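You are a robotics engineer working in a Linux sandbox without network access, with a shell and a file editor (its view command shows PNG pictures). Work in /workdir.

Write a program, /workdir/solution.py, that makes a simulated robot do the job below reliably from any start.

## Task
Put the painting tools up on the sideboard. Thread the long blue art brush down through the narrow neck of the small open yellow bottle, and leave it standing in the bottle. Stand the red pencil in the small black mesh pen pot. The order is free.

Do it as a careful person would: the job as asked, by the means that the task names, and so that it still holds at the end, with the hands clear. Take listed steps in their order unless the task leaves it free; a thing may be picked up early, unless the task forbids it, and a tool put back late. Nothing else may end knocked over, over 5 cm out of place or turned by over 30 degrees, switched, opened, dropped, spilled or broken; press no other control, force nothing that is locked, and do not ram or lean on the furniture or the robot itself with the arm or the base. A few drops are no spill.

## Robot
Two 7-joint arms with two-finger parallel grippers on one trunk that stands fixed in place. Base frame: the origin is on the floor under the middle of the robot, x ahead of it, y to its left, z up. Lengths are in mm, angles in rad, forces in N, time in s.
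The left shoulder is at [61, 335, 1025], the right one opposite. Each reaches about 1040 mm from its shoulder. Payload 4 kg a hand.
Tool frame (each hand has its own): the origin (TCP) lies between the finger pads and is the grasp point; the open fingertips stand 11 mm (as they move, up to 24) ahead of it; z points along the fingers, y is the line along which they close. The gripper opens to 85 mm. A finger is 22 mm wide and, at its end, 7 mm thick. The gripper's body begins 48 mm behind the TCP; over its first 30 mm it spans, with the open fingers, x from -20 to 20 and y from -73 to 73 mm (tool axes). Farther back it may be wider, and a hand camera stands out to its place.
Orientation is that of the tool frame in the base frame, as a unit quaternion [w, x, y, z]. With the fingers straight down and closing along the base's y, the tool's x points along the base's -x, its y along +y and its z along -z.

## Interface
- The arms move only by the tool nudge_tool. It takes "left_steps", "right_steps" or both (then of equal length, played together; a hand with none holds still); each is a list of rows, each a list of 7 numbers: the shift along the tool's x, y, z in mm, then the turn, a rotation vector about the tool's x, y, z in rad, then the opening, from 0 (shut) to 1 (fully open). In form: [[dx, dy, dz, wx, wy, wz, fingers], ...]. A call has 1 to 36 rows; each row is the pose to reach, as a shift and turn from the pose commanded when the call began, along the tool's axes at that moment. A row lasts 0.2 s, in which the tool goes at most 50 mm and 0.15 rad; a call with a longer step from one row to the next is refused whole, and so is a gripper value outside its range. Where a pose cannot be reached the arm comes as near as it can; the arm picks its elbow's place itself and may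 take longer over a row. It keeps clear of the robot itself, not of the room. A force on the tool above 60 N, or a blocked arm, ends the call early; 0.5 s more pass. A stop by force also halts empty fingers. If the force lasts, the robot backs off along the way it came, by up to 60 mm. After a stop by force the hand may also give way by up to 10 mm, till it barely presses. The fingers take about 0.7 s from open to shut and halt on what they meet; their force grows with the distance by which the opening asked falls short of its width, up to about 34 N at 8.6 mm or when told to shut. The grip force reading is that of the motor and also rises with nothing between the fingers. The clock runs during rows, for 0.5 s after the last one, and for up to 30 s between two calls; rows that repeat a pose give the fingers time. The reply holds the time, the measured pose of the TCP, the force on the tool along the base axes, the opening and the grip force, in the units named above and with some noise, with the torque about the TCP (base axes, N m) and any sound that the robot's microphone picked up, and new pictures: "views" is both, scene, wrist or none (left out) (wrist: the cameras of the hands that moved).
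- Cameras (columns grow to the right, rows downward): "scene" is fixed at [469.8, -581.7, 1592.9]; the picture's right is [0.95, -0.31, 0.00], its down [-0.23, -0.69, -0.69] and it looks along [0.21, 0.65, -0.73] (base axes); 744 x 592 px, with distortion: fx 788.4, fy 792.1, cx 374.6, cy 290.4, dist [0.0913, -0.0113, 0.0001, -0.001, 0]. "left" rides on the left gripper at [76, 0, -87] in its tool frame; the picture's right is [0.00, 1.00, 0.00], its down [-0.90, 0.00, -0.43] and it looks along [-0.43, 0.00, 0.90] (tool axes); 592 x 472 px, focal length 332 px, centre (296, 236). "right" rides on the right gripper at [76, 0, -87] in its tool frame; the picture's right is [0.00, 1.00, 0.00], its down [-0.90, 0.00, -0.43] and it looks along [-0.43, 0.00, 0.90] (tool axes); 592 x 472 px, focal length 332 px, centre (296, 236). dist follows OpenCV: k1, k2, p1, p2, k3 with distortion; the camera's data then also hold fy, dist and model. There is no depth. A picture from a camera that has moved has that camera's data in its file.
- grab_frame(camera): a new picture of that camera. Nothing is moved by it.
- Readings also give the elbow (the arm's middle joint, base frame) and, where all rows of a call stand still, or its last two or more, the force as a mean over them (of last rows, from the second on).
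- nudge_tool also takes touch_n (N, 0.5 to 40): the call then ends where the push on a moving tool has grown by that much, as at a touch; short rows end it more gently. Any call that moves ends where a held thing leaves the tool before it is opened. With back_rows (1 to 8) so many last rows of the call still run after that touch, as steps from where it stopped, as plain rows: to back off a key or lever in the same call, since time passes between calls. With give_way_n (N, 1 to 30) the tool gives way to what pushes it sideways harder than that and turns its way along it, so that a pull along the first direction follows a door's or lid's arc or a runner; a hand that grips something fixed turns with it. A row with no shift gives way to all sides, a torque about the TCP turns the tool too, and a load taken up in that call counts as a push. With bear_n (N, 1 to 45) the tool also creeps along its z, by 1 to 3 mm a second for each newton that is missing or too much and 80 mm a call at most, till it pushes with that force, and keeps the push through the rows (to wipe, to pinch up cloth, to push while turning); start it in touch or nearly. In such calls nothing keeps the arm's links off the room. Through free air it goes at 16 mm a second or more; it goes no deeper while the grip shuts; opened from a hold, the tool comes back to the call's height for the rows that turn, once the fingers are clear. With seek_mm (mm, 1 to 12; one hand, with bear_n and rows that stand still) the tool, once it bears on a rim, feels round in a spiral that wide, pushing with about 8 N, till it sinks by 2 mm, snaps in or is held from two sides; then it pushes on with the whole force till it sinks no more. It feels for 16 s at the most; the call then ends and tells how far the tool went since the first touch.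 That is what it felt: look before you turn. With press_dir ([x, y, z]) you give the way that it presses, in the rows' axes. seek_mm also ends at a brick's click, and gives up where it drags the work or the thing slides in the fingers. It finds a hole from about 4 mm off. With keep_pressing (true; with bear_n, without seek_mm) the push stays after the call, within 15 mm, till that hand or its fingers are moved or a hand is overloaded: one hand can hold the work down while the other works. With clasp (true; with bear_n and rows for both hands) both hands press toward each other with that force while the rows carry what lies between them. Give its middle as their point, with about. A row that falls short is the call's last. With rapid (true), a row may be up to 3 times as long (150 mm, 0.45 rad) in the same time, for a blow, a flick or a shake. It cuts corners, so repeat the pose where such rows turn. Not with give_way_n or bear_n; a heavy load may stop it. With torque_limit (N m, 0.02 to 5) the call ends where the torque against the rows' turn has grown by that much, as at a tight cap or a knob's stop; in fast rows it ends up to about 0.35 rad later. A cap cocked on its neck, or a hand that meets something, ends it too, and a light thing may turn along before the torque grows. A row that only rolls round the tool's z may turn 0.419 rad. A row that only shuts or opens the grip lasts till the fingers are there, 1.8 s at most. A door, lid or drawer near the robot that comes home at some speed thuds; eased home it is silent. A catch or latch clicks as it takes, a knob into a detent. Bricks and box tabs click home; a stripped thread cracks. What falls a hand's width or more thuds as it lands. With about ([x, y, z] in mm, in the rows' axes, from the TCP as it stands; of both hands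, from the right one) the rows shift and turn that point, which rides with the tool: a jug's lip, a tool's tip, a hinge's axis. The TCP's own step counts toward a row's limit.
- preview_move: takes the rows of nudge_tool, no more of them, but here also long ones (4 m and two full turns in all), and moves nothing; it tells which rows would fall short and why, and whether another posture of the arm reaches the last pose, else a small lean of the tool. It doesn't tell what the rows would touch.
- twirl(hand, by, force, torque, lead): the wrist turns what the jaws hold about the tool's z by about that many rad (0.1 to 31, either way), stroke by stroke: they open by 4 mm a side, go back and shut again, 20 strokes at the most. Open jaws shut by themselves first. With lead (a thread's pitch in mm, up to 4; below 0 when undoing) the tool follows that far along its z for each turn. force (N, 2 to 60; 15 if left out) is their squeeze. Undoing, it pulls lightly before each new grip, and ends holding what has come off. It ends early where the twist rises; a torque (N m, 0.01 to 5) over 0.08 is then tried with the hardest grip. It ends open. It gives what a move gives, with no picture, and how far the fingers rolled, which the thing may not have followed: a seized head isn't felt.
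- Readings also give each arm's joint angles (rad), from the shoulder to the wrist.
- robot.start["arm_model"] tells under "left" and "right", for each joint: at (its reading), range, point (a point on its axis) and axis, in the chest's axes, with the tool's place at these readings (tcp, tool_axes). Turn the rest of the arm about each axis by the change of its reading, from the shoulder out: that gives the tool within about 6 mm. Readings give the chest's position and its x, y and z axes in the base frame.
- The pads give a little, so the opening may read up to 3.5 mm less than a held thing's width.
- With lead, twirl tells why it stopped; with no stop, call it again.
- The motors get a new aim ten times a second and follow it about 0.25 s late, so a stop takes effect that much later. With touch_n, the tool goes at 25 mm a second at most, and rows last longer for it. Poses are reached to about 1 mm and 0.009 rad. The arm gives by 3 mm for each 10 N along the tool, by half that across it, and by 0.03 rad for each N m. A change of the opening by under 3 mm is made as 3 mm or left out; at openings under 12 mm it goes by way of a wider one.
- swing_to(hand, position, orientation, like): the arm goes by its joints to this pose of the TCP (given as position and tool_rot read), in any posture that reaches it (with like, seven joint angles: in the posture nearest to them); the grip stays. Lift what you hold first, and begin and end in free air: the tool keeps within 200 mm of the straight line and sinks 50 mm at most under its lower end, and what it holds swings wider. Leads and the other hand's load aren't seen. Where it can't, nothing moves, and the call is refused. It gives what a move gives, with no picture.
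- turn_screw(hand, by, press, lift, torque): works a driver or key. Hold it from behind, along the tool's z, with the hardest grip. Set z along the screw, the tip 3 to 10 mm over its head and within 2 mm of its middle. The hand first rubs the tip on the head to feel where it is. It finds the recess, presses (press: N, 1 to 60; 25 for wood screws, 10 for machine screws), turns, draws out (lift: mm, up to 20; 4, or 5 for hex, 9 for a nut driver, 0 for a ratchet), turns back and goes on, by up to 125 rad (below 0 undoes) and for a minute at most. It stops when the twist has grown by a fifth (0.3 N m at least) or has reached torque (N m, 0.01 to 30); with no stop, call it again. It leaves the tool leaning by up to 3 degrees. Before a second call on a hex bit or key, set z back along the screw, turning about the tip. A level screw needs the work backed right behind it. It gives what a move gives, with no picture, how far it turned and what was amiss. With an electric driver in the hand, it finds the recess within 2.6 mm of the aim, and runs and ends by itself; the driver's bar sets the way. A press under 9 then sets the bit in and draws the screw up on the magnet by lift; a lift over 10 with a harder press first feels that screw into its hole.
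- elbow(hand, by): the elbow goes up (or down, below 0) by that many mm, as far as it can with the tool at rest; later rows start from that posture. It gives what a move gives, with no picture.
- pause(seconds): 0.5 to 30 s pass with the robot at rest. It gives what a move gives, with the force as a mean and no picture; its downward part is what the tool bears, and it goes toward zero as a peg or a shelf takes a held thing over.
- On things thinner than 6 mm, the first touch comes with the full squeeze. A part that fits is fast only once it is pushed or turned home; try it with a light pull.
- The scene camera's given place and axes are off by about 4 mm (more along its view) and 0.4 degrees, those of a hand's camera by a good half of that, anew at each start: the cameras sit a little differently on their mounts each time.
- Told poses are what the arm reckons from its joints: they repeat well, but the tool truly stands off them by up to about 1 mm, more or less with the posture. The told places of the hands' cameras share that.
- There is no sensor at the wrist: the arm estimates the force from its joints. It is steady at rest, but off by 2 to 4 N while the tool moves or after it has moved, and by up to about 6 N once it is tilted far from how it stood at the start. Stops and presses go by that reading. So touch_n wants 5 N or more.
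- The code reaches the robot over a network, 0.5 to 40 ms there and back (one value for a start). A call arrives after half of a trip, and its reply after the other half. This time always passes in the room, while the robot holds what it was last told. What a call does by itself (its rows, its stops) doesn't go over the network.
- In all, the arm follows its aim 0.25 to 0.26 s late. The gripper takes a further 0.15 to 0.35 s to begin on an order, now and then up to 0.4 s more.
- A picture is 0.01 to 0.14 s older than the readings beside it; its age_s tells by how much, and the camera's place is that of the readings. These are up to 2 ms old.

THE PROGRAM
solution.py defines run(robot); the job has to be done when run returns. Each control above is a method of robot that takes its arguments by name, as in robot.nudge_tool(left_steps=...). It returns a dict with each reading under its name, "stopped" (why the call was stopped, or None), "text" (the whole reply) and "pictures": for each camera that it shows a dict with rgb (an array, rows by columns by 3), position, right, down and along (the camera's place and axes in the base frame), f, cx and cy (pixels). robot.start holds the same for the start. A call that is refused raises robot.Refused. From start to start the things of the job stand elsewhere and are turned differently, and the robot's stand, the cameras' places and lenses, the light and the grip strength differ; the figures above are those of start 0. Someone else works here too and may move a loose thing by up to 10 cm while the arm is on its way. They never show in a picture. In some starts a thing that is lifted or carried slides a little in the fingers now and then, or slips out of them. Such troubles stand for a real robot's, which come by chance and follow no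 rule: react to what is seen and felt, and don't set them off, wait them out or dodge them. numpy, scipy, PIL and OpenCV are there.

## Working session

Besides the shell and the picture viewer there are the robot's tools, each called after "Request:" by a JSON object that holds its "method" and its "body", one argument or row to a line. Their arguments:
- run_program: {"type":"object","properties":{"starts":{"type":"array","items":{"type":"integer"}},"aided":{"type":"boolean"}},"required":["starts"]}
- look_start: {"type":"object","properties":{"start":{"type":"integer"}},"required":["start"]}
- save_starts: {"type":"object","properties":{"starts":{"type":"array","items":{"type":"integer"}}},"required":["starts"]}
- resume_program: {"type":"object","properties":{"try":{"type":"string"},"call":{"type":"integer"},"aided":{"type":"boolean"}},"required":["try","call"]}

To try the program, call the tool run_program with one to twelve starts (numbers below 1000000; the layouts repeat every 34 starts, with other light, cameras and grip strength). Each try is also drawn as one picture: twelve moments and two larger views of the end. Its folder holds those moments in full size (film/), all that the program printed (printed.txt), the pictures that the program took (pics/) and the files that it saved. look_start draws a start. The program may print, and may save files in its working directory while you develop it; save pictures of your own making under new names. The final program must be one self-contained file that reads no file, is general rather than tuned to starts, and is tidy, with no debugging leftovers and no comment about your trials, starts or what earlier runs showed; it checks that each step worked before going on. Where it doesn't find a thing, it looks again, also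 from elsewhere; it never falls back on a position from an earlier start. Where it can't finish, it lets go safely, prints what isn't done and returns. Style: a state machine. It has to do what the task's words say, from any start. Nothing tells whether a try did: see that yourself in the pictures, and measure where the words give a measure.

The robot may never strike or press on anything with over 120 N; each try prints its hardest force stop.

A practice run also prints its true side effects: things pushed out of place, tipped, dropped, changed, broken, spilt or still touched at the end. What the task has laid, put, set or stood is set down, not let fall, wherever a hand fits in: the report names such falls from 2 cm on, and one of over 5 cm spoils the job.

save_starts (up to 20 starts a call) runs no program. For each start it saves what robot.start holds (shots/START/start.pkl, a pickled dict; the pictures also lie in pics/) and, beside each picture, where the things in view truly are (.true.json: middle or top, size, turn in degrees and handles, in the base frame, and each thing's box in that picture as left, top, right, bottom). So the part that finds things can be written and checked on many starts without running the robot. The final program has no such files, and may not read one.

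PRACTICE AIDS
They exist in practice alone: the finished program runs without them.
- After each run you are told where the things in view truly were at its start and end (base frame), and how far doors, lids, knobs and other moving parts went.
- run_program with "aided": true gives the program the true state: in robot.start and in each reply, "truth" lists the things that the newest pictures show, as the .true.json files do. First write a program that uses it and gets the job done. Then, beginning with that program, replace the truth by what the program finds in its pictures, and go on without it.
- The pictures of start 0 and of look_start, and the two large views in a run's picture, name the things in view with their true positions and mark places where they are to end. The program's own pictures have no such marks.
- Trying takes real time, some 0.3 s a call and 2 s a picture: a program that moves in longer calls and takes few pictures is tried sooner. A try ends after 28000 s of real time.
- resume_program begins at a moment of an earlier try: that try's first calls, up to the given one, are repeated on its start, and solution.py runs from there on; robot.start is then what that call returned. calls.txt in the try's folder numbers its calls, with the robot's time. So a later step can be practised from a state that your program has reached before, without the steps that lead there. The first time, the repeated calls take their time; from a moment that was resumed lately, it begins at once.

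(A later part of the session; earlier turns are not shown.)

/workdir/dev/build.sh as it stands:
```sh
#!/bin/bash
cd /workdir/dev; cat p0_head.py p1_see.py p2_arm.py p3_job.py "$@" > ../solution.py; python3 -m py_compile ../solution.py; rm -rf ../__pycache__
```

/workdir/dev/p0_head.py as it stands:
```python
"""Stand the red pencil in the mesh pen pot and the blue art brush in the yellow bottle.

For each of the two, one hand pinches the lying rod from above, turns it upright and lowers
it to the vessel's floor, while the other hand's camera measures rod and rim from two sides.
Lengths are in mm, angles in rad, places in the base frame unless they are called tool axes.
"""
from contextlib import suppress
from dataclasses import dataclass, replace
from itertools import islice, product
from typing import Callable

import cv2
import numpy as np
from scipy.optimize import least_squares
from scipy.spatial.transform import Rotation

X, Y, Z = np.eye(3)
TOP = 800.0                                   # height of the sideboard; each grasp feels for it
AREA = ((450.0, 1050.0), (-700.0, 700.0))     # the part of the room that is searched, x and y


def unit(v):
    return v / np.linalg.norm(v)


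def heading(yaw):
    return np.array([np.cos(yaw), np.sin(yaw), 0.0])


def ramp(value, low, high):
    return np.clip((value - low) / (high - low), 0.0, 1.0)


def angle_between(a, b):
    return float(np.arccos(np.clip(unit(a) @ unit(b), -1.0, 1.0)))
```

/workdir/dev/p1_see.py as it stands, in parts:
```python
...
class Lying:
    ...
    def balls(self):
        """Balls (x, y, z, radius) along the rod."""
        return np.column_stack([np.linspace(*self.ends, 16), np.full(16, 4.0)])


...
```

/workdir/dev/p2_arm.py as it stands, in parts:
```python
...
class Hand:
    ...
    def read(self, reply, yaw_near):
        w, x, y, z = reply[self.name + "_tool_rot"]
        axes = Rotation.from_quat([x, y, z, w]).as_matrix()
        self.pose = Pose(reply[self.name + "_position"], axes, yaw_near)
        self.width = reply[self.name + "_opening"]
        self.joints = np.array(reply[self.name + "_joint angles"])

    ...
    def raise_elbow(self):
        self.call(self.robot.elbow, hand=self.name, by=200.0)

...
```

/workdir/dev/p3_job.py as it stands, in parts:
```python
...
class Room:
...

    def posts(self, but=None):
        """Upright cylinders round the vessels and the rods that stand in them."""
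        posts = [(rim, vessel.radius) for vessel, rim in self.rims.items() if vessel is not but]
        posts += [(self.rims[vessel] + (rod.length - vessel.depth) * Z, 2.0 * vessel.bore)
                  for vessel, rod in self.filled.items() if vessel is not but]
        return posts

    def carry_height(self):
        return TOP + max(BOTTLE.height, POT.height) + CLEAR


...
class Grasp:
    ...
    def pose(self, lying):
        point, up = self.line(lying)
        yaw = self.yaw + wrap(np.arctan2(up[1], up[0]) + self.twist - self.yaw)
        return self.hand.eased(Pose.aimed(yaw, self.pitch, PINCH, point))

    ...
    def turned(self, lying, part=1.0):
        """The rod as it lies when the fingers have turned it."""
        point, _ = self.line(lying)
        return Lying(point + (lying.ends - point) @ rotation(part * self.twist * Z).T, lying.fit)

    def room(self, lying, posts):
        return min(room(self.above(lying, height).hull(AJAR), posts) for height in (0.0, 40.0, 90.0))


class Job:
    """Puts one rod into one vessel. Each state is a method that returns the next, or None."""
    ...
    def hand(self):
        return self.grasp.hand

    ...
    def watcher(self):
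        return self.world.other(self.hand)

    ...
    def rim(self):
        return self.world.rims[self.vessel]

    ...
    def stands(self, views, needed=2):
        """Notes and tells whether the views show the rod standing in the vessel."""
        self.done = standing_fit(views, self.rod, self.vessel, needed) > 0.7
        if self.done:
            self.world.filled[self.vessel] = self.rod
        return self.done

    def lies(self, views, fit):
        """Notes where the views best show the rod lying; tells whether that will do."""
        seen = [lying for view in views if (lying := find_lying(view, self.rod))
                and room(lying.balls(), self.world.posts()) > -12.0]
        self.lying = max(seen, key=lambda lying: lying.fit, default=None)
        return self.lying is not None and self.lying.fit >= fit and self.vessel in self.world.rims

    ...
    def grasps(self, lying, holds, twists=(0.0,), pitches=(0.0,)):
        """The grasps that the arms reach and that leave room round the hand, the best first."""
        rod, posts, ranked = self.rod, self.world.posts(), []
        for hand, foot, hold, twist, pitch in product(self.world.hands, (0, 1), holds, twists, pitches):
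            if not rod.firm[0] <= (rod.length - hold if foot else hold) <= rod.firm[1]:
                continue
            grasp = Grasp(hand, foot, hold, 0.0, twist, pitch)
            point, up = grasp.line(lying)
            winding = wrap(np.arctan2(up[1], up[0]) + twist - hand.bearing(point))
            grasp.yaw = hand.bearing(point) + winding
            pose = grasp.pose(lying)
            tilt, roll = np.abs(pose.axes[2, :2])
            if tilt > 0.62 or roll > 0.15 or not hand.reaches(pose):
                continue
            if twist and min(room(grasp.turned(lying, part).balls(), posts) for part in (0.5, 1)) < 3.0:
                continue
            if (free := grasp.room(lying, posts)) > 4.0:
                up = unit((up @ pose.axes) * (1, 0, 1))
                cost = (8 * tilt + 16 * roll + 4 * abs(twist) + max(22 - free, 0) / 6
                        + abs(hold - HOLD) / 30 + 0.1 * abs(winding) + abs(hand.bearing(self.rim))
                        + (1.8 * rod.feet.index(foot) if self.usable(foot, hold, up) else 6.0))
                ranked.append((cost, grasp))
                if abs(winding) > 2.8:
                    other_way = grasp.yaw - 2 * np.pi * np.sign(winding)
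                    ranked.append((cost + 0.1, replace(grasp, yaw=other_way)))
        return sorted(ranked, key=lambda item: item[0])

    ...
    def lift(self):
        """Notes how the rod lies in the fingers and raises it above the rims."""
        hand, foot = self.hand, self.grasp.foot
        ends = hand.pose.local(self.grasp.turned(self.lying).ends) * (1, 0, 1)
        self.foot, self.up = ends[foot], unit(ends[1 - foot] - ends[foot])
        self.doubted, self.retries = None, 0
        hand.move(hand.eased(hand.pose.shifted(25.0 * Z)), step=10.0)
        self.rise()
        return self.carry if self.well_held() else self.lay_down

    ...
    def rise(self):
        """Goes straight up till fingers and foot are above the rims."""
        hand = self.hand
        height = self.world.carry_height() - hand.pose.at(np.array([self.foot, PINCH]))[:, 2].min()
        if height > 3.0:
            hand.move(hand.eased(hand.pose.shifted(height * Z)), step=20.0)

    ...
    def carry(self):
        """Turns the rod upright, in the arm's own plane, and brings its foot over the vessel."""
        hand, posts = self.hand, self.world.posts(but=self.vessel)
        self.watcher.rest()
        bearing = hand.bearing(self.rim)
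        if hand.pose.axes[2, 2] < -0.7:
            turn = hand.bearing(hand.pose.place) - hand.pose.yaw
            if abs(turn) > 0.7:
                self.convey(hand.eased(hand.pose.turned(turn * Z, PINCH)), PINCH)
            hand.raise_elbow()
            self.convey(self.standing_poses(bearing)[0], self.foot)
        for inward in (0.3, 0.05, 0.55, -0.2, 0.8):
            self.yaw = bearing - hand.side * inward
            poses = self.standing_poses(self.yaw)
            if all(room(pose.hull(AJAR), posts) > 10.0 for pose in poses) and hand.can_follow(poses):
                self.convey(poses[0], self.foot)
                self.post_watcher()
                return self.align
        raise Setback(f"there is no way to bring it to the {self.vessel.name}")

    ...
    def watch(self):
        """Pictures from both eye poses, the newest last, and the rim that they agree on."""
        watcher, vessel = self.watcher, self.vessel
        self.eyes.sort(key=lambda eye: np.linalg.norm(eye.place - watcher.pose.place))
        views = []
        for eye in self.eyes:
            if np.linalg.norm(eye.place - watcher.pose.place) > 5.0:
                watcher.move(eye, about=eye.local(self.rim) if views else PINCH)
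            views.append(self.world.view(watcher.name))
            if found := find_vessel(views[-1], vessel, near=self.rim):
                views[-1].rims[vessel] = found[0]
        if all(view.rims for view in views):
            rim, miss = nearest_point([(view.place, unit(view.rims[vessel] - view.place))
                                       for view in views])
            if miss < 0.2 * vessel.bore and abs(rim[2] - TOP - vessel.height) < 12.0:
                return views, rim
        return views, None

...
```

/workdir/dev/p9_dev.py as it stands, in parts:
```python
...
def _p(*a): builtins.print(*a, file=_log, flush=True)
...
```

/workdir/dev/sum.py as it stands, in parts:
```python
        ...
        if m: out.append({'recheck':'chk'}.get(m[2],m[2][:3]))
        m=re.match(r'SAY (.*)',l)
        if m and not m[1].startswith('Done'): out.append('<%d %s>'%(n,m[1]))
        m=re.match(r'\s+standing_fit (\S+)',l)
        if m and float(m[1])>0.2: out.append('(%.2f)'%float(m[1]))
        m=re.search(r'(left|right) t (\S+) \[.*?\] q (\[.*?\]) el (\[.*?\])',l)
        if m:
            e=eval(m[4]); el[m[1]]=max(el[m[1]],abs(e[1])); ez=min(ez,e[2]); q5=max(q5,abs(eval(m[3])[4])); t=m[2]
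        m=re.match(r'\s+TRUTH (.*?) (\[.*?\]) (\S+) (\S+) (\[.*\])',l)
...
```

```bash
cd /workdir/dev; python3 - <<'E'
s=open('p3_job.py').read()
a=s.index('    def posts(self'); b=s.index('    def carry_height')
s=s[:a]+'''    def walls(self):
        """The vessels as upright cylinders."""
        return [(rim, vessel.radius) for vessel, rim in self.rims.items()]

    def posts(self):
        """The vessels, and upright cylinders round the rods that stand in them."""
        return self.walls() + [(self.rims[vessel] + (rod.length - vessel.depth) * Z, 1.7 * vessel.bore)
                               for vessel, rod in self.filled.items()]

'''+s[b:]
s=s.replace("room(lying.balls(), self.world.posts()) > -12.0","room(lying.balls(), self.world.walls()) > -12.0")
s=s.replace('''        rod, posts, ranked = self.rod, self.world.posts(), []''','''        rod, walls, posts, ranked = self.rod, self.world.walls(), self.world.posts(), []''')
s=s.replace("min(room(grasp.turned(lying, part).balls(), posts) for","min(room(grasp.turned(lying, part).balls(), walls) for")
s=s.replace('''        hand, posts = self.hand, self.world.posts(but=self.vessel)
''','''        hand = self.hand
        posts = [post for post in self.world.posts() if np.any(post[0][:2] != self.rim[:2])]
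''')
s=s.replace('''        self.eyes.sort(key=lambda eye: np.linalg.norm(eye.place - watcher.pose.place))
''','''        self.eyes.sort(key=lambda eye: np.linalg.norm(eye.place - watcher.pose.place))
        watcher.raise_elbow()
''')
s=s.replace('''        if self.done:
            self.world.filled[self.vessel] = self.rod
        return self.done
''','''        if self.done:
            self.world.filled[self.vessel] = self.rod
        return self.done
''')
s=s.replace('''        self.doubted, self.retries = None, 0
''','''        self.doubted, self.retries = None, 0
        self.world.filled.pop(self.vessel, None)
''')
open('p3_job.py','w').write(s)
E
cat > p8_drop.py <<'E'


# ---- DEV ONLY: forced drops
class Dropper:
    def __init__(s, robot):
        s._r = robot; s.start = robot.start; s.Refused = robot.Refused
        s.rng = np.random.default_rng(int(abs(robot.start["left_position"][0] * 1000 + robot.start["right_position"][1] * 10)))
        s.left = None; s.count = {}
    def __getattr__(s, name): return getattr(s._r, name)
    def arm(s, job):
        n = s.count[job.rod.name] = s.count.get(job.rod.name, 0) + 1
        s.key = job.hand.name + "_steps"; s.job = job
        s.left = int(s.rng.integers(3, 15)) if n <= 2 else None
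    def nudge_tool(s, **k):
        if s.left is not None and s.key in k and "touch_n" not in k:
            rows = k[s.key]
            up = s.job.hand.pose.axes[2, 2] > -0.7
            tips = np.linalg.norm(rows[-1][3:5]) > 0.6
            if tips or up:
                if s.left < len(rows):
                    rows = (rows + rows[-1:] * 3)[:s.left + 3]
                    rows = rows[:s.left] + [r[:6] + [0.25] for r in rows[s.left:]] + [rows[-1][:6] + [0.25]] * 2 + [rows[-1][:6] + [0.0]] * 4
                    _p("DROP at row", s.left); s.left = None
                    k[s.key] = rows
                else: s.left -= len(rows) - 1
        return s._r.nudge_tool(**k)
_lift = Job.lift
def lift(self):
    r = _lift(self); DROPPER.arm(self); return r
Job.lift = lift
_run0 = run
def run(robot):
    global DROPPER
    DROPPER = Dropper(robot); _run0(DROPPER)
E
./build.sh p9_dev.py p8_drop.py; python3 - <<'E'
s=open('/workdir/dev/sum.py').read()
s=s.replace("        m=re.match(r'SAY (.*)',l)\n        if m and not m[1].startswith('Done'): out.append('<%d %s>'%(n,m[1]))",
"""        m=re.match(r'SAY (.*)',l)
        if m and not m[1].startswith('Done'):
            w='art brush' if 'brush' in m[1] else 'pencil'; txt=m[1].split(': ')[-1][:34]
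            if 'left the' in txt: pend=w; txt='SLIP'
            out.append('<%d %s>'%(n,txt))
        if l.startswith('STATE') and 'locate' in l and pend: out.append('[%s z%s]'%(T[pend][0][:2].astype(int),T[pend][2])); pend=None
        if l.startswith('DROP'): out.append('D'+l.split()[-1])""").replace("fits=[]","pend=None")
open('/workdir/dev/sum.py','w').write(s)
E
```

```text
(no output)
```

Request:
{"method": "run_program", "body": {
  "starts": [9,22,23,24,25,26,27,28],
  "aided": true
}}

```text
start 9: the program ran to its end; ended at 672 s after 449 calls; force stops 0; side effects: none; picture: runs/009_start9/film.png
truly, at the start (base frame, mm): pencil middle [680.0, -170.0, 804.0], turned 0.0 degrees; pen pot middle [750.0, -270.0, 849.0], turned 0.0 degrees; art brush middle [700.0, 120.0, 805.0], turned 0.0 degrees; gum bottle middle [720.0, -30.0, 847.0], turned 0.0 degrees; index card middle [620.0, 250.0, 800.0], turned -86.0 degrees
truly, at the end (base frame, mm): pencil middle [829.0, -298.0, 876.0], turned -125.0 degrees; pen pot middle [836.0, -283.0, 849.0], turned 0.0 degrees; art brush middle [728.0, -37.0, 916.0], turned -51.0 degrees; gum bottle middle [720.0, -32.0, 847.0], turned 0.0 degrees; index card middle [620.0, 250.0, 800.0], turned -86.0 degrees; rubber stamp middle [640.0, 410.0, 839.0], turned -80.0 degrees; spray bottle trigger middle [844.0, -456.0, 1025.0], turned to -0.0 degrees (shut 0.0, open 20.0); sponge middle [630.0, -450.0, 816.0]
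truly, parts that move: spray bottle trigger turns from 0 (shut) to 20 (open) degrees: -0 at the start, -0 to -0 on the way, -0 at the end; top sideboard drawer slides from 0 (shut) to 308 (open) mm: 0 at the start, 0 to 0 on the way, 0 at the end; right sideboard door turns from 0 (shut) to 108 (open) degrees: 0 at the start, 0 to 0 on the way, 0 at the end; parcel scale tare button slides from 0 (shut) to 2 (open) mm: -0 at the start, -0 to -0 on the way, -0 at the end; middle sideboard drawer slides from 0 (shut) to 308 (open) mm: 0 at the start, 0 to 0 on the way, 0 at the end
The pencil: it left the fingers.
The pencil: it left the fingers.
The pencil: it left the fingers.
The pencil: it left the fingers.
The pencil: it left the fingers.
The pencil: there is no way to take hold of it.
The art brush: it left the fingers.
The art brush: it left the fingers.
The art brush: the fingers shut on nothing that fits.
The art brush: the fingers shut on nothing that fits.
The art brush: the left arm fell short.
The art brush: the left arm fell short.
The art brush: the left arm fell short.
The art brush: the left arm fell short.
The art brush: the left arm fell short.
The art brush: it left the fingers.
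Done: the pencil stands in the pen pot.
Done: the art brush stands in the yellow bottle.

start 22: the program ran to its end; ended at 403 s after 281 calls; force stops 0; side effects: brush was dropped, not set down; pencil was dropped, not set down; picture: runs/009_start22/film.png
truly, at the start (base frame, mm): pencil middle [680.0, -120.0, 804.0], turned 0.0 degrees; pen pot middle [750.0, -220.0, 849.0], turned 0.0 degrees; art brush middle [700.0, 170.0, 805.0], turned 0.0 degrees; gum bottle middle [720.0, 20.0, 847.0], turned 0.0 degrees
truly, at the end (base frame, mm): pencil middle [778.0, -207.0, 889.0], turned -153.0 degrees; pen pot middle [750.0, -220.0, 849.0], turned 0.0 degrees; art brush middle [727.0, 16.0, 916.0], turned -33.0 degrees; gum bottle middle [719.0, 21.0, 847.0], turned 0.0 degrees; index card middle [620.0, 300.0, 800.0], turned -86.0 degrees; spray bottle trigger middle [844.0, -406.0, 1025.0], turned to -0.0 degrees (shut 0.0, open 20.0); sponge middle [630.0, -400.0, 816.0]; rubber stamp middle [640.0, 460.0, 839.0], turned -80.0 degrees; spray bottle middle [850.0, -370.0, 935.0], turned 80.0 degrees
truly, parts that move: spray bottle trigger turns from 0 (shut) to 20 (open) degrees: -0 at the start, -0 to -0 on the way, -0 at the end; top sideboard drawer slides from 0 (shut) to 308 (open) mm: 0 at the start, 0 to 0 on the way, 0 at the end; right sideboard door turns from 0 (shut) to 108 (open) degrees: 0 at the start, 0 to 0 on the way, 0 at the end; middle sideboard drawer slides from 0 (shut) to 308 (open) mm: 0 at the start, 0 to 0 on the way, 0 at the end
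The pencil: it left the fingers.
The pencil: the right arm fell short.
The art brush: it left the fingers.
The art brush: the left arm fell short.
Done: the pencil stands in the pen pot.
Done: the art brush stands in the yellow bottle.

start 23: the program ran to its end; ended at 298 s after 211 calls; force stops 0; side effects: none; picture: runs/009_start23/film.png
truly, at the start (base frame, mm): pencil middle [680.0, -120.0, 804.0], turned 0.0 degrees; pen pot middle [750.0, -220.0, 849.0], turned 0.0 degrees; art brush middle [700.0, 170.0, 805.0], turned 0.0 degrees; gum bottle middle [720.0, 20.0, 847.0], turned 0.0 degrees; index card middle [620.0, 300.0, 800.0], turned -86.0 degrees; sponge middle [630.0, -400.0, 816.0]
truly, at the end (base frame, mm): pencil middle [737.0, -228.0, 875.0], turned 28.0 degrees; pen pot middle [750.0, -220.0, 849.0], turned 0.0 degrees; art brush middle [727.0, 14.0, 916.0], turned -45.0 degrees; gum bottle middle [720.0, 21.0, 847.0], turned 0.0 degrees; index card middle [620.0, 300.0, 800.0], turned -86.0 degrees; spray bottle trigger middle [844.0, -406.0, 1025.0], turned to -0.0 degrees (shut 0.0, open 20.0); sponge middle [630.0, -400.0, 816.0]; rubber stamp middle [640.0, 460.0, 839.0], turned -80.0 degrees; spray bottle middle [850.0, -370.0, 935.0], turned 80.0 degrees
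truly, parts that move: spray bottle trigger turns from 0 (shut) to 20 (open) degrees: -0 at the start, -0 to -0 on the way, -0 at the end; top sideboard drawer slides from 0 (shut) to 308 (open) mm: 0 at the start, 0 to 0 on the way, 0 at the end; right sideboard door turns from 0 (shut) to 108 (open) degrees: 0 at the start, 0 to 0 on the way, 0 at the end; middle sideboard drawer slides from 0 (shut) to 308 (open) mm: 0 at the start, 0 to 0 on the way, 0 at the end
The pencil: it left the fingers.
The pencil: it left the fingers.
The pencil: it left the fingers.
The art brush: it left the fingers.
Done: the pencil stands in the pen pot.
Done: the art brush stands in the yellow bottle.

start 24: the program ran to its end; ended at 243 s after 152 calls; force stops 0; side effects: none; picture: runs/009_start24/film.png
truly, at the start (base frame, mm): pencil middle [680.0, -220.0, 804.0], turned 0.0 degrees; pen pot middle [750.0, -320.0, 849.0], turned 0.0 degrees; art brush middle [700.0, 70.0, 805.0], turned 0.0 degrees; gum bottle middle [720.0, -80.0, 847.0], turned 0.0 degrees; index card middle [620.0, 200.0, 800.0], turned -86.0 degrees
truly, at the end (base frame, mm): pencil middle [765.0, -319.0, 874.0], turned -179.0 degrees; pen pot middle [750.0, -320.0, 849.0], turned 0.0 degrees; art brush middle [727.0, -85.0, 916.0], turned -36.0 degrees; gum bottle middle [720.0, -78.0, 847.0], turned 0.0 degrees; rubber stamp middle [640.0, 360.0, 839.0], turned -80.0 degrees; index card middle [620.0, 200.0, 800.0], turned -86.0 degrees; spray bottle trigger middle [844.0, -506.0, 1025.0], turned to -0.0 degrees (shut 0.0, open 20.0); sponge middle [630.0, -500.0, 816.0]; ink pad middle [790.0, 360.0, 808.0], turned -90.0 degrees
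truly, parts that move: spray bottle trigger turns from 0 (shut) to 20 (open) degrees: -0 at the start, -0 to -0 on the way, -0 at the end; top sideboard drawer slides from 0 (shut) to 308 (open) mm: 0 at the start, 0 to 0 on the way, 0 at the end; right sideboard door turns from 0 (shut) to 108 (open) degrees: 0 at the start, 0 to 0 on the way, 0 at the end; middle sideboard drawer slides from 0 (shut) to 308 (open) mm: 0 at the start, 0 to 0 on the way, 0 at the end
The pencil: it left the fingers.
The art brush: it left the fingers.
Done: the pencil stands in the pen pot.
Done: the art brush stands in the yellow bottle.

start 25: the program ran to its end; ended at 292 s after 192 calls; force stops 0; side effects: none; picture: runs/009_start25/film.png
truly, at the start (base frame, mm): pencil middle [680.0, -120.0, 804.0], turned 0.0 degrees; pen pot middle [750.0, -220.0, 849.0], turned 0.0 degrees; art brush middle [700.0, 170.0, 805.0], turned 0.0 degrees; gum bottle middle [720.0, 20.0, 847.0], turned 0.0 degrees; sponge middle [630.0, -400.0, 816.0]
truly, at the end (base frame, mm): pencil middle [766.0, -219.0, 875.0], turned 1.0 degrees; pen pot middle [750.0, -220.0, 849.0], turned 0.0 degrees; art brush middle [728.0, 15.0, 916.0], turned -35.0 degrees; gum bottle middle [721.0, 21.0, 847.0], turned 0.0 degrees; index card middle [620.0, 300.0, 800.0], turned -86.0 degrees; spray bottle trigger middle [844.0, -406.0, 1025.0], turned to -0.0 degrees (shut 0.0, open 20.0); sponge middle [630.0, -400.0, 816.0]; rubber stamp middle [640.0, 460.0, 839.0], turned -80.0 degrees; spray bottle middle [850.0, -370.0, 935.0], turned 80.0 degrees
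truly, parts that move: spray bottle trigger turns from 0 (shut) to 20 (open) degrees: -0 at the start, -0 to -0 on the way, -0 at the end; top sideboard drawer slides from 0 (shut) to 308 (open) mm: 0 at the start, 0 to 0 on the way, 0 at the end; right sideboard door turns from 0 (shut) to 108 (open) degrees: 0 at the start, 0 to 0 on the way, 0 at the end; middle sideboard drawer slides from 0 (shut) to 308 (open) mm: 0 at the start, 0 to 0 on the way, 0 at the end
The pencil: it left the fingers.
The pencil: it left the fingers.
The art brush: it left the fingers.
Done: the pencil stands in the pen pot.
Done: the art brush stands in the yellow bottle.

start 26: the program ran to its end; ended at 284 s after 189 calls; force stops 0; side effects: brush was dropped, not set down; picture: runs/009_start26/film.png
truly, at the start (base frame, mm): pencil middle [730.0, -170.0, 804.0], turned 0.0 degrees; pen pot middle [800.0, -270.0, 849.0], turned 0.0 degrees; art brush middle [750.0, 120.0, 805.0], turned 0.0 degrees; gum bottle middle [770.0, -30.0, 847.0], turned 0.0 degrees; index card middle [670.0, 250.0, 800.0], turned -86.0 degrees; rubber stamp middle [690.0, 410.0, 839.0], turned -80.0 degrees
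truly, at the end (base frame, mm): pencil middle [815.0, -267.0, 875.0], turned -174.0 degrees; pen pot middle [800.0, -270.0, 849.0], turned 0.0 degrees; art brush middle [777.0, -37.0, 916.0], turned -41.0 degrees; gum bottle middle [770.0, -30.0, 847.0], turned 0.0 degrees; index card middle [670.0, 250.0, 800.0], turned -86.0 degrees; rubber stamp middle [690.0, 410.0, 839.0], turned -80.0 degrees; sponge middle [680.0, -450.0, 816.0]; spray bottle trigger middle [894.0, -456.0, 1025.0], turned to -0.0 degrees (shut 0.0, open 20.0)
truly, parts that move: spray bottle trigger turns from 0 (shut) to 20 (open) degrees: -0 at the start, -0 to -0 on the way, -0 at the end; top sideboard drawer slides from 0 (shut) to 308 (open) mm: 0 at the start, 0 to 0 on the way, 0 at the end; right sideboard door turns from 0 (shut) to 108 (open) degrees: 0 at the start, 0 to 0 on the way, 0 at the end; middle sideboard drawer slides from 0 (shut) to 308 (open) mm: 0 at the start, 0 to 0 on the way, 0 at the end
The pencil: it left the fingers.
The pencil: it left the fingers.
The art brush: it left the fingers.
The art brush: the left arm fell short.
Done: the pencil stands in the pen pot.
Done: the art brush stands in the yellow bottle.

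start 27: the program ran to its end; ended at 429 s after 530 calls; force stops 0; side effects: none; picture: runs/009_start27/film.png
truly, at the start (base frame, mm): pencil middle [680.0, -70.0, 804.0], turned 0.0 degrees; pen pot middle [750.0, -170.0, 849.0], turned 0.0 degrees; art brush middle [700.0, 220.0, 805.0], turned 0.0 degrees; gum bottle middle [720.0, 70.0, 847.0], turned 0.0 degrees; index card middle [620.0, 350.0, 800.0], turned -86.0 degrees
truly, at the end (base frame, mm): pencil middle [777.0, -154.0, 888.0], turned -146.0 degrees; pen pot middle [750.0, -170.0, 849.0], turned 0.0 degrees; art brush middle [842.0, -22.0, 803.0], turned 113.0 degrees; gum bottle middle [717.0, 71.0, 847.0], turned 0.0 degrees; spray bottle trigger middle [844.0, -356.0, 1025.0], turned to -0.0 degrees (shut 0.0, open 20.0); sponge middle [630.0, -350.0, 816.0]; index card middle [620.0, 350.0, 800.0], turned -86.0 degrees; rubber stamp middle [640.0, 510.0, 839.0], turned -80.0 degrees; spray bottle middle [850.0, -320.0, 935.0], turned 80.0 degrees
truly, parts that move: spray bottle trigger turns from 0 (shut) to 20 (open) degrees: -0 at the start, -0 to -0 on the way, -0 at the end; top sideboard drawer slides from 0 (shut) to 308 (open) mm: 0 at the start, 0 to 0 on the way, 0 at the end; right sideboard door turns from 0 (shut) to 108 (open) degrees: 0 at the start, 0 to 0 on the way, 0 at the end; middle sideboard drawer slides from 0 (shut) to 308 (open) mm: 0 at the start, 0 to 0 on the way, 0 at the end
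The pencil: it left the fingers.
The pencil: it left the fingers.
The pencil: it left the fingers.
The pencil: the right arm fell short.
The pencil: it left the fingers.
The art brush: it left the fingers.
The art brush: it left the fingers.
The art brush: there is no way to take hold of it.
The art brush: there is no way to take hold of it.
The art brush: there is no way to take hold of it.
The art brush: there is no way to take hold of it.
The art brush: there is no way to take hold of it.
The art brush: there is no way to take hold of it.
The art brush: there is no way to take hold of it.
The art brush: there is no way to take hold of it.
The art brush: there is no way to take hold of it.
The art brush: there is no way to take hold of it.
The art brush: there is no way to take hold of it.
The art brush: there is no way to take hold of it.
The art brush: there is no way to take hold of it.
The art brush: there is no way to take hold of it.
The art brush: there is no way to take hold of it.
The art brush: there is no way to take hold of it.
Done: the pencil stands in the pen pot.
Not done: the art brush does not stand in the yellow bottle.

start 28: the program ran to its end; ended at 417 s after 351 calls; force stops 0; side effects: none; picture: runs/009_start28/film.png
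truly, at the start (base frame, mm): pencil middle [680.0, -20.0, 804.0], turned 0.0 degrees; pen pot middle [750.0, -120.0, 849.0], turned 0.0 degrees; art brush middle [700.0, 270.0, 805.0], turned 0.0 degrees; gum bottle middle [720.0, 120.0, 847.0], turned 0.0 degrees; index card middle [620.0, 400.0, 800.0], turned -86.0 degrees
truly, at the end (base frame, mm): pencil middle [736.0, -129.0, 876.0], turned -144.0 degrees; pen pot middle [750.0, -120.0, 849.0], turned 0.0 degrees; art brush middle [730.0, 113.0, 914.0], turned -32.0 degrees; gum bottle middle [721.0, 120.0, 847.0], turned 0.0 degrees; spray bottle trigger middle [844.0, -306.0, 1025.0], turned to -0.0 degrees (shut 0.0, open 20.0); sponge middle [630.0, -300.0, 816.0]; index card middle [620.0, 400.0, 800.0], turned -86.0 degrees; spray bottle middle [850.0, -270.0, 935.0], turned 80.0 degrees
truly, parts that move: spray bottle trigger turns from 0 (shut) to 20 (open) degrees: -0 at the start, -0 to -0 on the way, -0 at the end; top sideboard drawer slides from 0 (shut) to 308 (open) mm: 0 at the start, 0 to 0 on the way, 0 at the end; right sideboard door turns from 0 (shut) to 108 (open) degrees: 0 at the start, 0 to 0 on the way, 0 at the end; middle sideboard drawer slides from 0 (shut) to 308 (open) mm: 0 at the start, 0 to 0 on the way, 0 at the end
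The pencil: it left the fingers.
The pencil: there is no way to take hold of it.
The pencil: there is no way to take hold of it.
The pencil: there is no way to take hold of it.
The pencil: there is no way to take hold of it.
The pencil: there is no way to take hold of it.
The pencil: there is no way to take hold of it.
The pencil: there is no way to take hold of it.
The pencil: there is no way to take hold of it.
The art brush: it left the fingers.
The art brush: it left the fingers.
The pencil: the right arm fell short.
The pencil: the right arm fell short.
The pencil: it left the fingers.
Done: the pencil stands in the pen pot.
Done: the art brush stands in the yellow bottle.
```

```bash
cd /workdir && ls dev runs && wc -l dev/p*.py && cat dev/build.sh && python3 dev/sum.py runs/009*
```

```text
dev:
build.sh
log.py
m_left0.png
m_left1.png
m_scene0.png
m_scene1.png
mont.py
o.png
old
p0_head.py
p1_see.py
p2_arm.py
p3_job.py
p8_drop.py
p9_dev.py
proto1.py
see.txt
sum.py
t_eyes.py
t_grasp.py
t_see.py
t_stand.py
util.py

runs:
003_start0
004_start0
005_start1
005_start18
005_start26
005_start6
006_start1
006_start18
006_start2
006_start26
006_start3
006_start6
007_start10
007_start2
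007_start4
007_start5
007_start6
007_start7
007_start8
007_start9
008_start11
008_start12
008_start13
008_start14
008_start15
008_start16
008_start17
008_start19
008_start20
008_start21
008_start6
008_start9
009_start22
009_start23
009_start24
009_start25
009_start26
009_start27
009_start28
009_start9
   37 dev/p0_head.py
  317 dev/p1_see.py
  255 dev/p2_arm.py
  561 dev/p3_job.py
   34 dev/p8_drop.py
   46 dev/p9_dev.py
   63 dev/proto1.py
 1313 total
#!/bin/bash
cd /workdir/dev; cat p0_head.py p1_see.py p2_arm.py p3_job.py "$@" > ../solution.py; python3 -m py_compile ../solution.py; rm -rf ../__pycache__
009_start22 loc app des pin {14 pencil moved [-31  73   0]} app des pin lif car D9 <42 SLIP> rec loc [[ 793 -154] z[798.0, 809.0]] app des pin app des pin {75 pencil moved [-4 16  0]} lif lay loc app D3 <95 the right arm fell short.> rec PICK PUT (0.92) PICK car D7 <175 SLIP> rec loc [[752  66] z[800.0, 810.0]] app des pin lif lay loc app D6 <215 the left arm fell short.> rec PICK PUT (1.00) chk (1.00) chk (1.00)
     t 402.2 n 281 elbow 337 396 1142 q5 1.5 [('pen', '81', '[803.0, 974.0]'), ('art', '83', '[804.0, 1028.0]')]
009_start23 PICK car D4 <25 SLIP> rec loc [[ 747 -147] z[798.0, 809.0]] app des pin app des pin lif <59 SLIP> rec loc [[ 748 -146] z[798.0, 809.0]] app des pin lif car D12 <84 SLIP> rec loc [[ 737 -228] z[802.0, 947.0]] (0.88) PICK car D10 <112 SLIP> rec loc [[838  -1] z[800.0, 810.0]] app des pin lif lay PICK PUT (1.00) chk (1.00) chk (1.00)
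     t 297.6 n 211 elbow 338 368 1134 q5 1.4 [('pen', '86', '[802.0, 947.0]'), ('art', '81', '[804.0, 1028.0]')]
009_start24 PICK car D12 <25 SLIP> rec loc [[ 765 -319] z[802.0, 946.0]] (0.96) PICK car D7 <53 SLIP> rec loc [[737 -27] z[799.0, 811.0]] app des pin lif lay PICK PUT (1.00) chk (1.00) chk (1.00)
     t 241.5 n 152 elbow 335 443 1125 q5 1.7 [('pen', '96', '[802.0, 946.0]'), ('art', '82', '[804.0, 1028.0]')]
009_start25 PICK car D3 <25 SLIP> rec loc [[ 702 -139] z[799.0, 809.0]] app des pin app des pin lif car D12 <65 SLIP> rec loc [[ 766 -219] z[803.0, 948.0]] (1.00) PICK car D10 <93 SLIP> rec loc [[739  47] z[800.0, 810.0]] app des pin lif lay PICK PUT (1.00) chk (1.00) chk (1.00)
     t 291.4 n 192 elbow 338 406 1148 q5 3.0 [('pen', '74', '[803.0, 948.0]'), ('art', '84', '[804.0, 1029.0]')]
009_start26 PICK car D8 <25 SLIP> rec loc [[ 760 -145] z[799.0, 809.0]] app des pin lif car D14 <49 SLIP> rec loc [[ 815 -267] z[802.0, 948.0]] (0.96) PICK car D8 <77 SLIP> rec loc [[797  -3] z[799.0, 811.0]] app des pin lif lay loc app D4 <118 the left arm fell short.> rec loc app des pin {136 art brush moved [ 1 11  0]} lif PUT (1.00) chk (1.00) chk (1.00)
     t 283.4 n 189 elbow 342 496 1142 q5 1.5 [('pen', '122', '[802.0, 948.0]'), ('art', '82', '[804.0, 1028.0]')]
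009_start27 loc app des {11 pencil moved [67 -7  0]} {13 pencil moved [ 7 -1  0]} {14 pencil moved [5 0 0]} app des app des pin {35 pencil moved [  0 -16   0]} lif <37 SLIP> rec loc [[734 -78] z[799.0, 809.0]] app des pin lif car D5 <64 SLIP> rec loc [[845 -94] z[798.0, 809.0]] app des app des pin lif <93 SLIP> rec loc [[846 -93] z[798.0, 809.0]] app des app des pin lif lay loc app D6 <142 the right arm fell short.> rec PICK <161 SLIP> rec loc [[676 -54] z[799.0, 809.0]] app des pin app des pin lif PUT (0.96) PICK <257 SLIP> rec loc [[709 217] z[800.0, 810.0]] app des pin lif car D14 <282 SLIP> rec loc [[842 -22] z[792.0, 815.0]] app <302 there is no way to take hold of it> rec loc app <317 there is no way to take hold of it> rec loc app <332 there is no way to take hold of it> rec loc app <347 there is no way to take hold of it> rec loc app <362 there is no way to take hold of it> rec loc app <377 there is no way to take hold of it> rec loc app <392 there is no way to take hold of it> giv chk (1.00) loc app <410 there is no way to take hold of it> rec loc app <425 there is no way to take hold of it> rec loc app <440 there is no way to take hold of it> rec loc app <455 there is no way to take hold of it> rec loc app <470 there is no way to take hold of it> rec loc app <485 there is no way to take hold of it> rec loc app <500 there is no way to take hold of it> rec loc app <515 there is no way to take hold of it> rec loc app <530 there is no way to take hold of it> giv <530 the art brush does not stand in th>
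     t 393.6 n 530 elbow 374 337 1130 q5 1.5 [('pen', '79', '[803.0, 973.0]'), ('art', '144', '[792.0, 815.0]')]
009_start28 PICK car D5 <24 SLIP> rec loc [[756 -54] z[800.0, 808.0]] app <37 there is no way to take hold of it> rec loc app <46 there is no way to take hold of it> rec loc app <55 there is no way to take hold of it> rec loc app <64 there is no way to take hold of it> rec loc app <73 there is no way to take hold of it> rec loc app <82 there is no way to take hold of it> rec loc app <91 there is no way to take hold of it> rec loc app <100 there is no way to take hold of it> giv PICK car D3 <120 SLIP> rec loc [[747 205] z[800.0, 810.0]] app des pin lif car D8 <144 SLIP> rec loc [[786 114] z[800.0, 810.0]] app des app des pin {172 art brush moved [5 6 1]} lif lay PICK PUT (1.00) loc app des pin {262 pencil moved [  4 -14   1]} lif car D14 <266 the right arm fell short.> rec car <269 the right arm fell short.> rec lay loc app des pin app des pin lif car ali ent <338 SLIP> rec loc [[ 736 -129] z[803.0, 948.0]] (0.92) chk (1.00)
     t 415.6 n 351 elbow 368 480 1163 q5 1.4 [('pen', '125', '[803.0, 948.0]'), ('art', '75', '[804.0, 1024.0]')]
009_start9 PICK car D4 <25 SLIP> rec loc [[ 757 -212] z[799.0, 809.0]] app {35 pen pot moved [ 87 -12   0]} des pin lif <47 SLIP> rec loc [[ 755 -214] z[799.0, 809.0]] app des pin app des pin lif car D4 <88 SLIP> rec loc [[ 769 -247] z[800.0, 808.0]] app des pin lif car <113 SLIP> rec loc [[ 674 -264] z[799.0, 809.0]] app des pin app des pin lif car <156 SLIP> rec loc [[ 829 -298] z[803.0, 949.0]] sea app <176 there is no way to take hold of it> rec loc sea (1.00) PICK car D5 <215 SLIP> rec loc [[737  31] z[799.0, 811.0]] app des pin {235 art brush moved [ -1 -13   1]} lif car D8 <240 SLIP> rec loc [[805 -10] z[798.0, 812.0]] app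 des pin <263 the fingers shut on nothing that f> rec {264 art brush moved [ 6  4 -1]} loc app des pin <287 the fingers shut on nothing that f> rec {288 art brush moved [16 10  1]} loc app <301 the left arm fell short.> rec loc app <313 the left arm fell short.> rec loc app <325 the left arm fell short.> rec loc app <337 the left arm fell short.> rec loc app <349 the left arm fell short.> giv chk (1.00) loc app des pin {377 art brush moved [-5 -4  0]} lif lay <386 SLIP> rec loc [[741  99] z[797.0, 812.0]] app des pin lif PUT (1.00)
     t 671.7 n 449 elbow 476 542 1138 q5 1.9 [('pen', '120', '[803.0, 949.0]'), ('art', '88', '[804.0, 1029.0]')]
```

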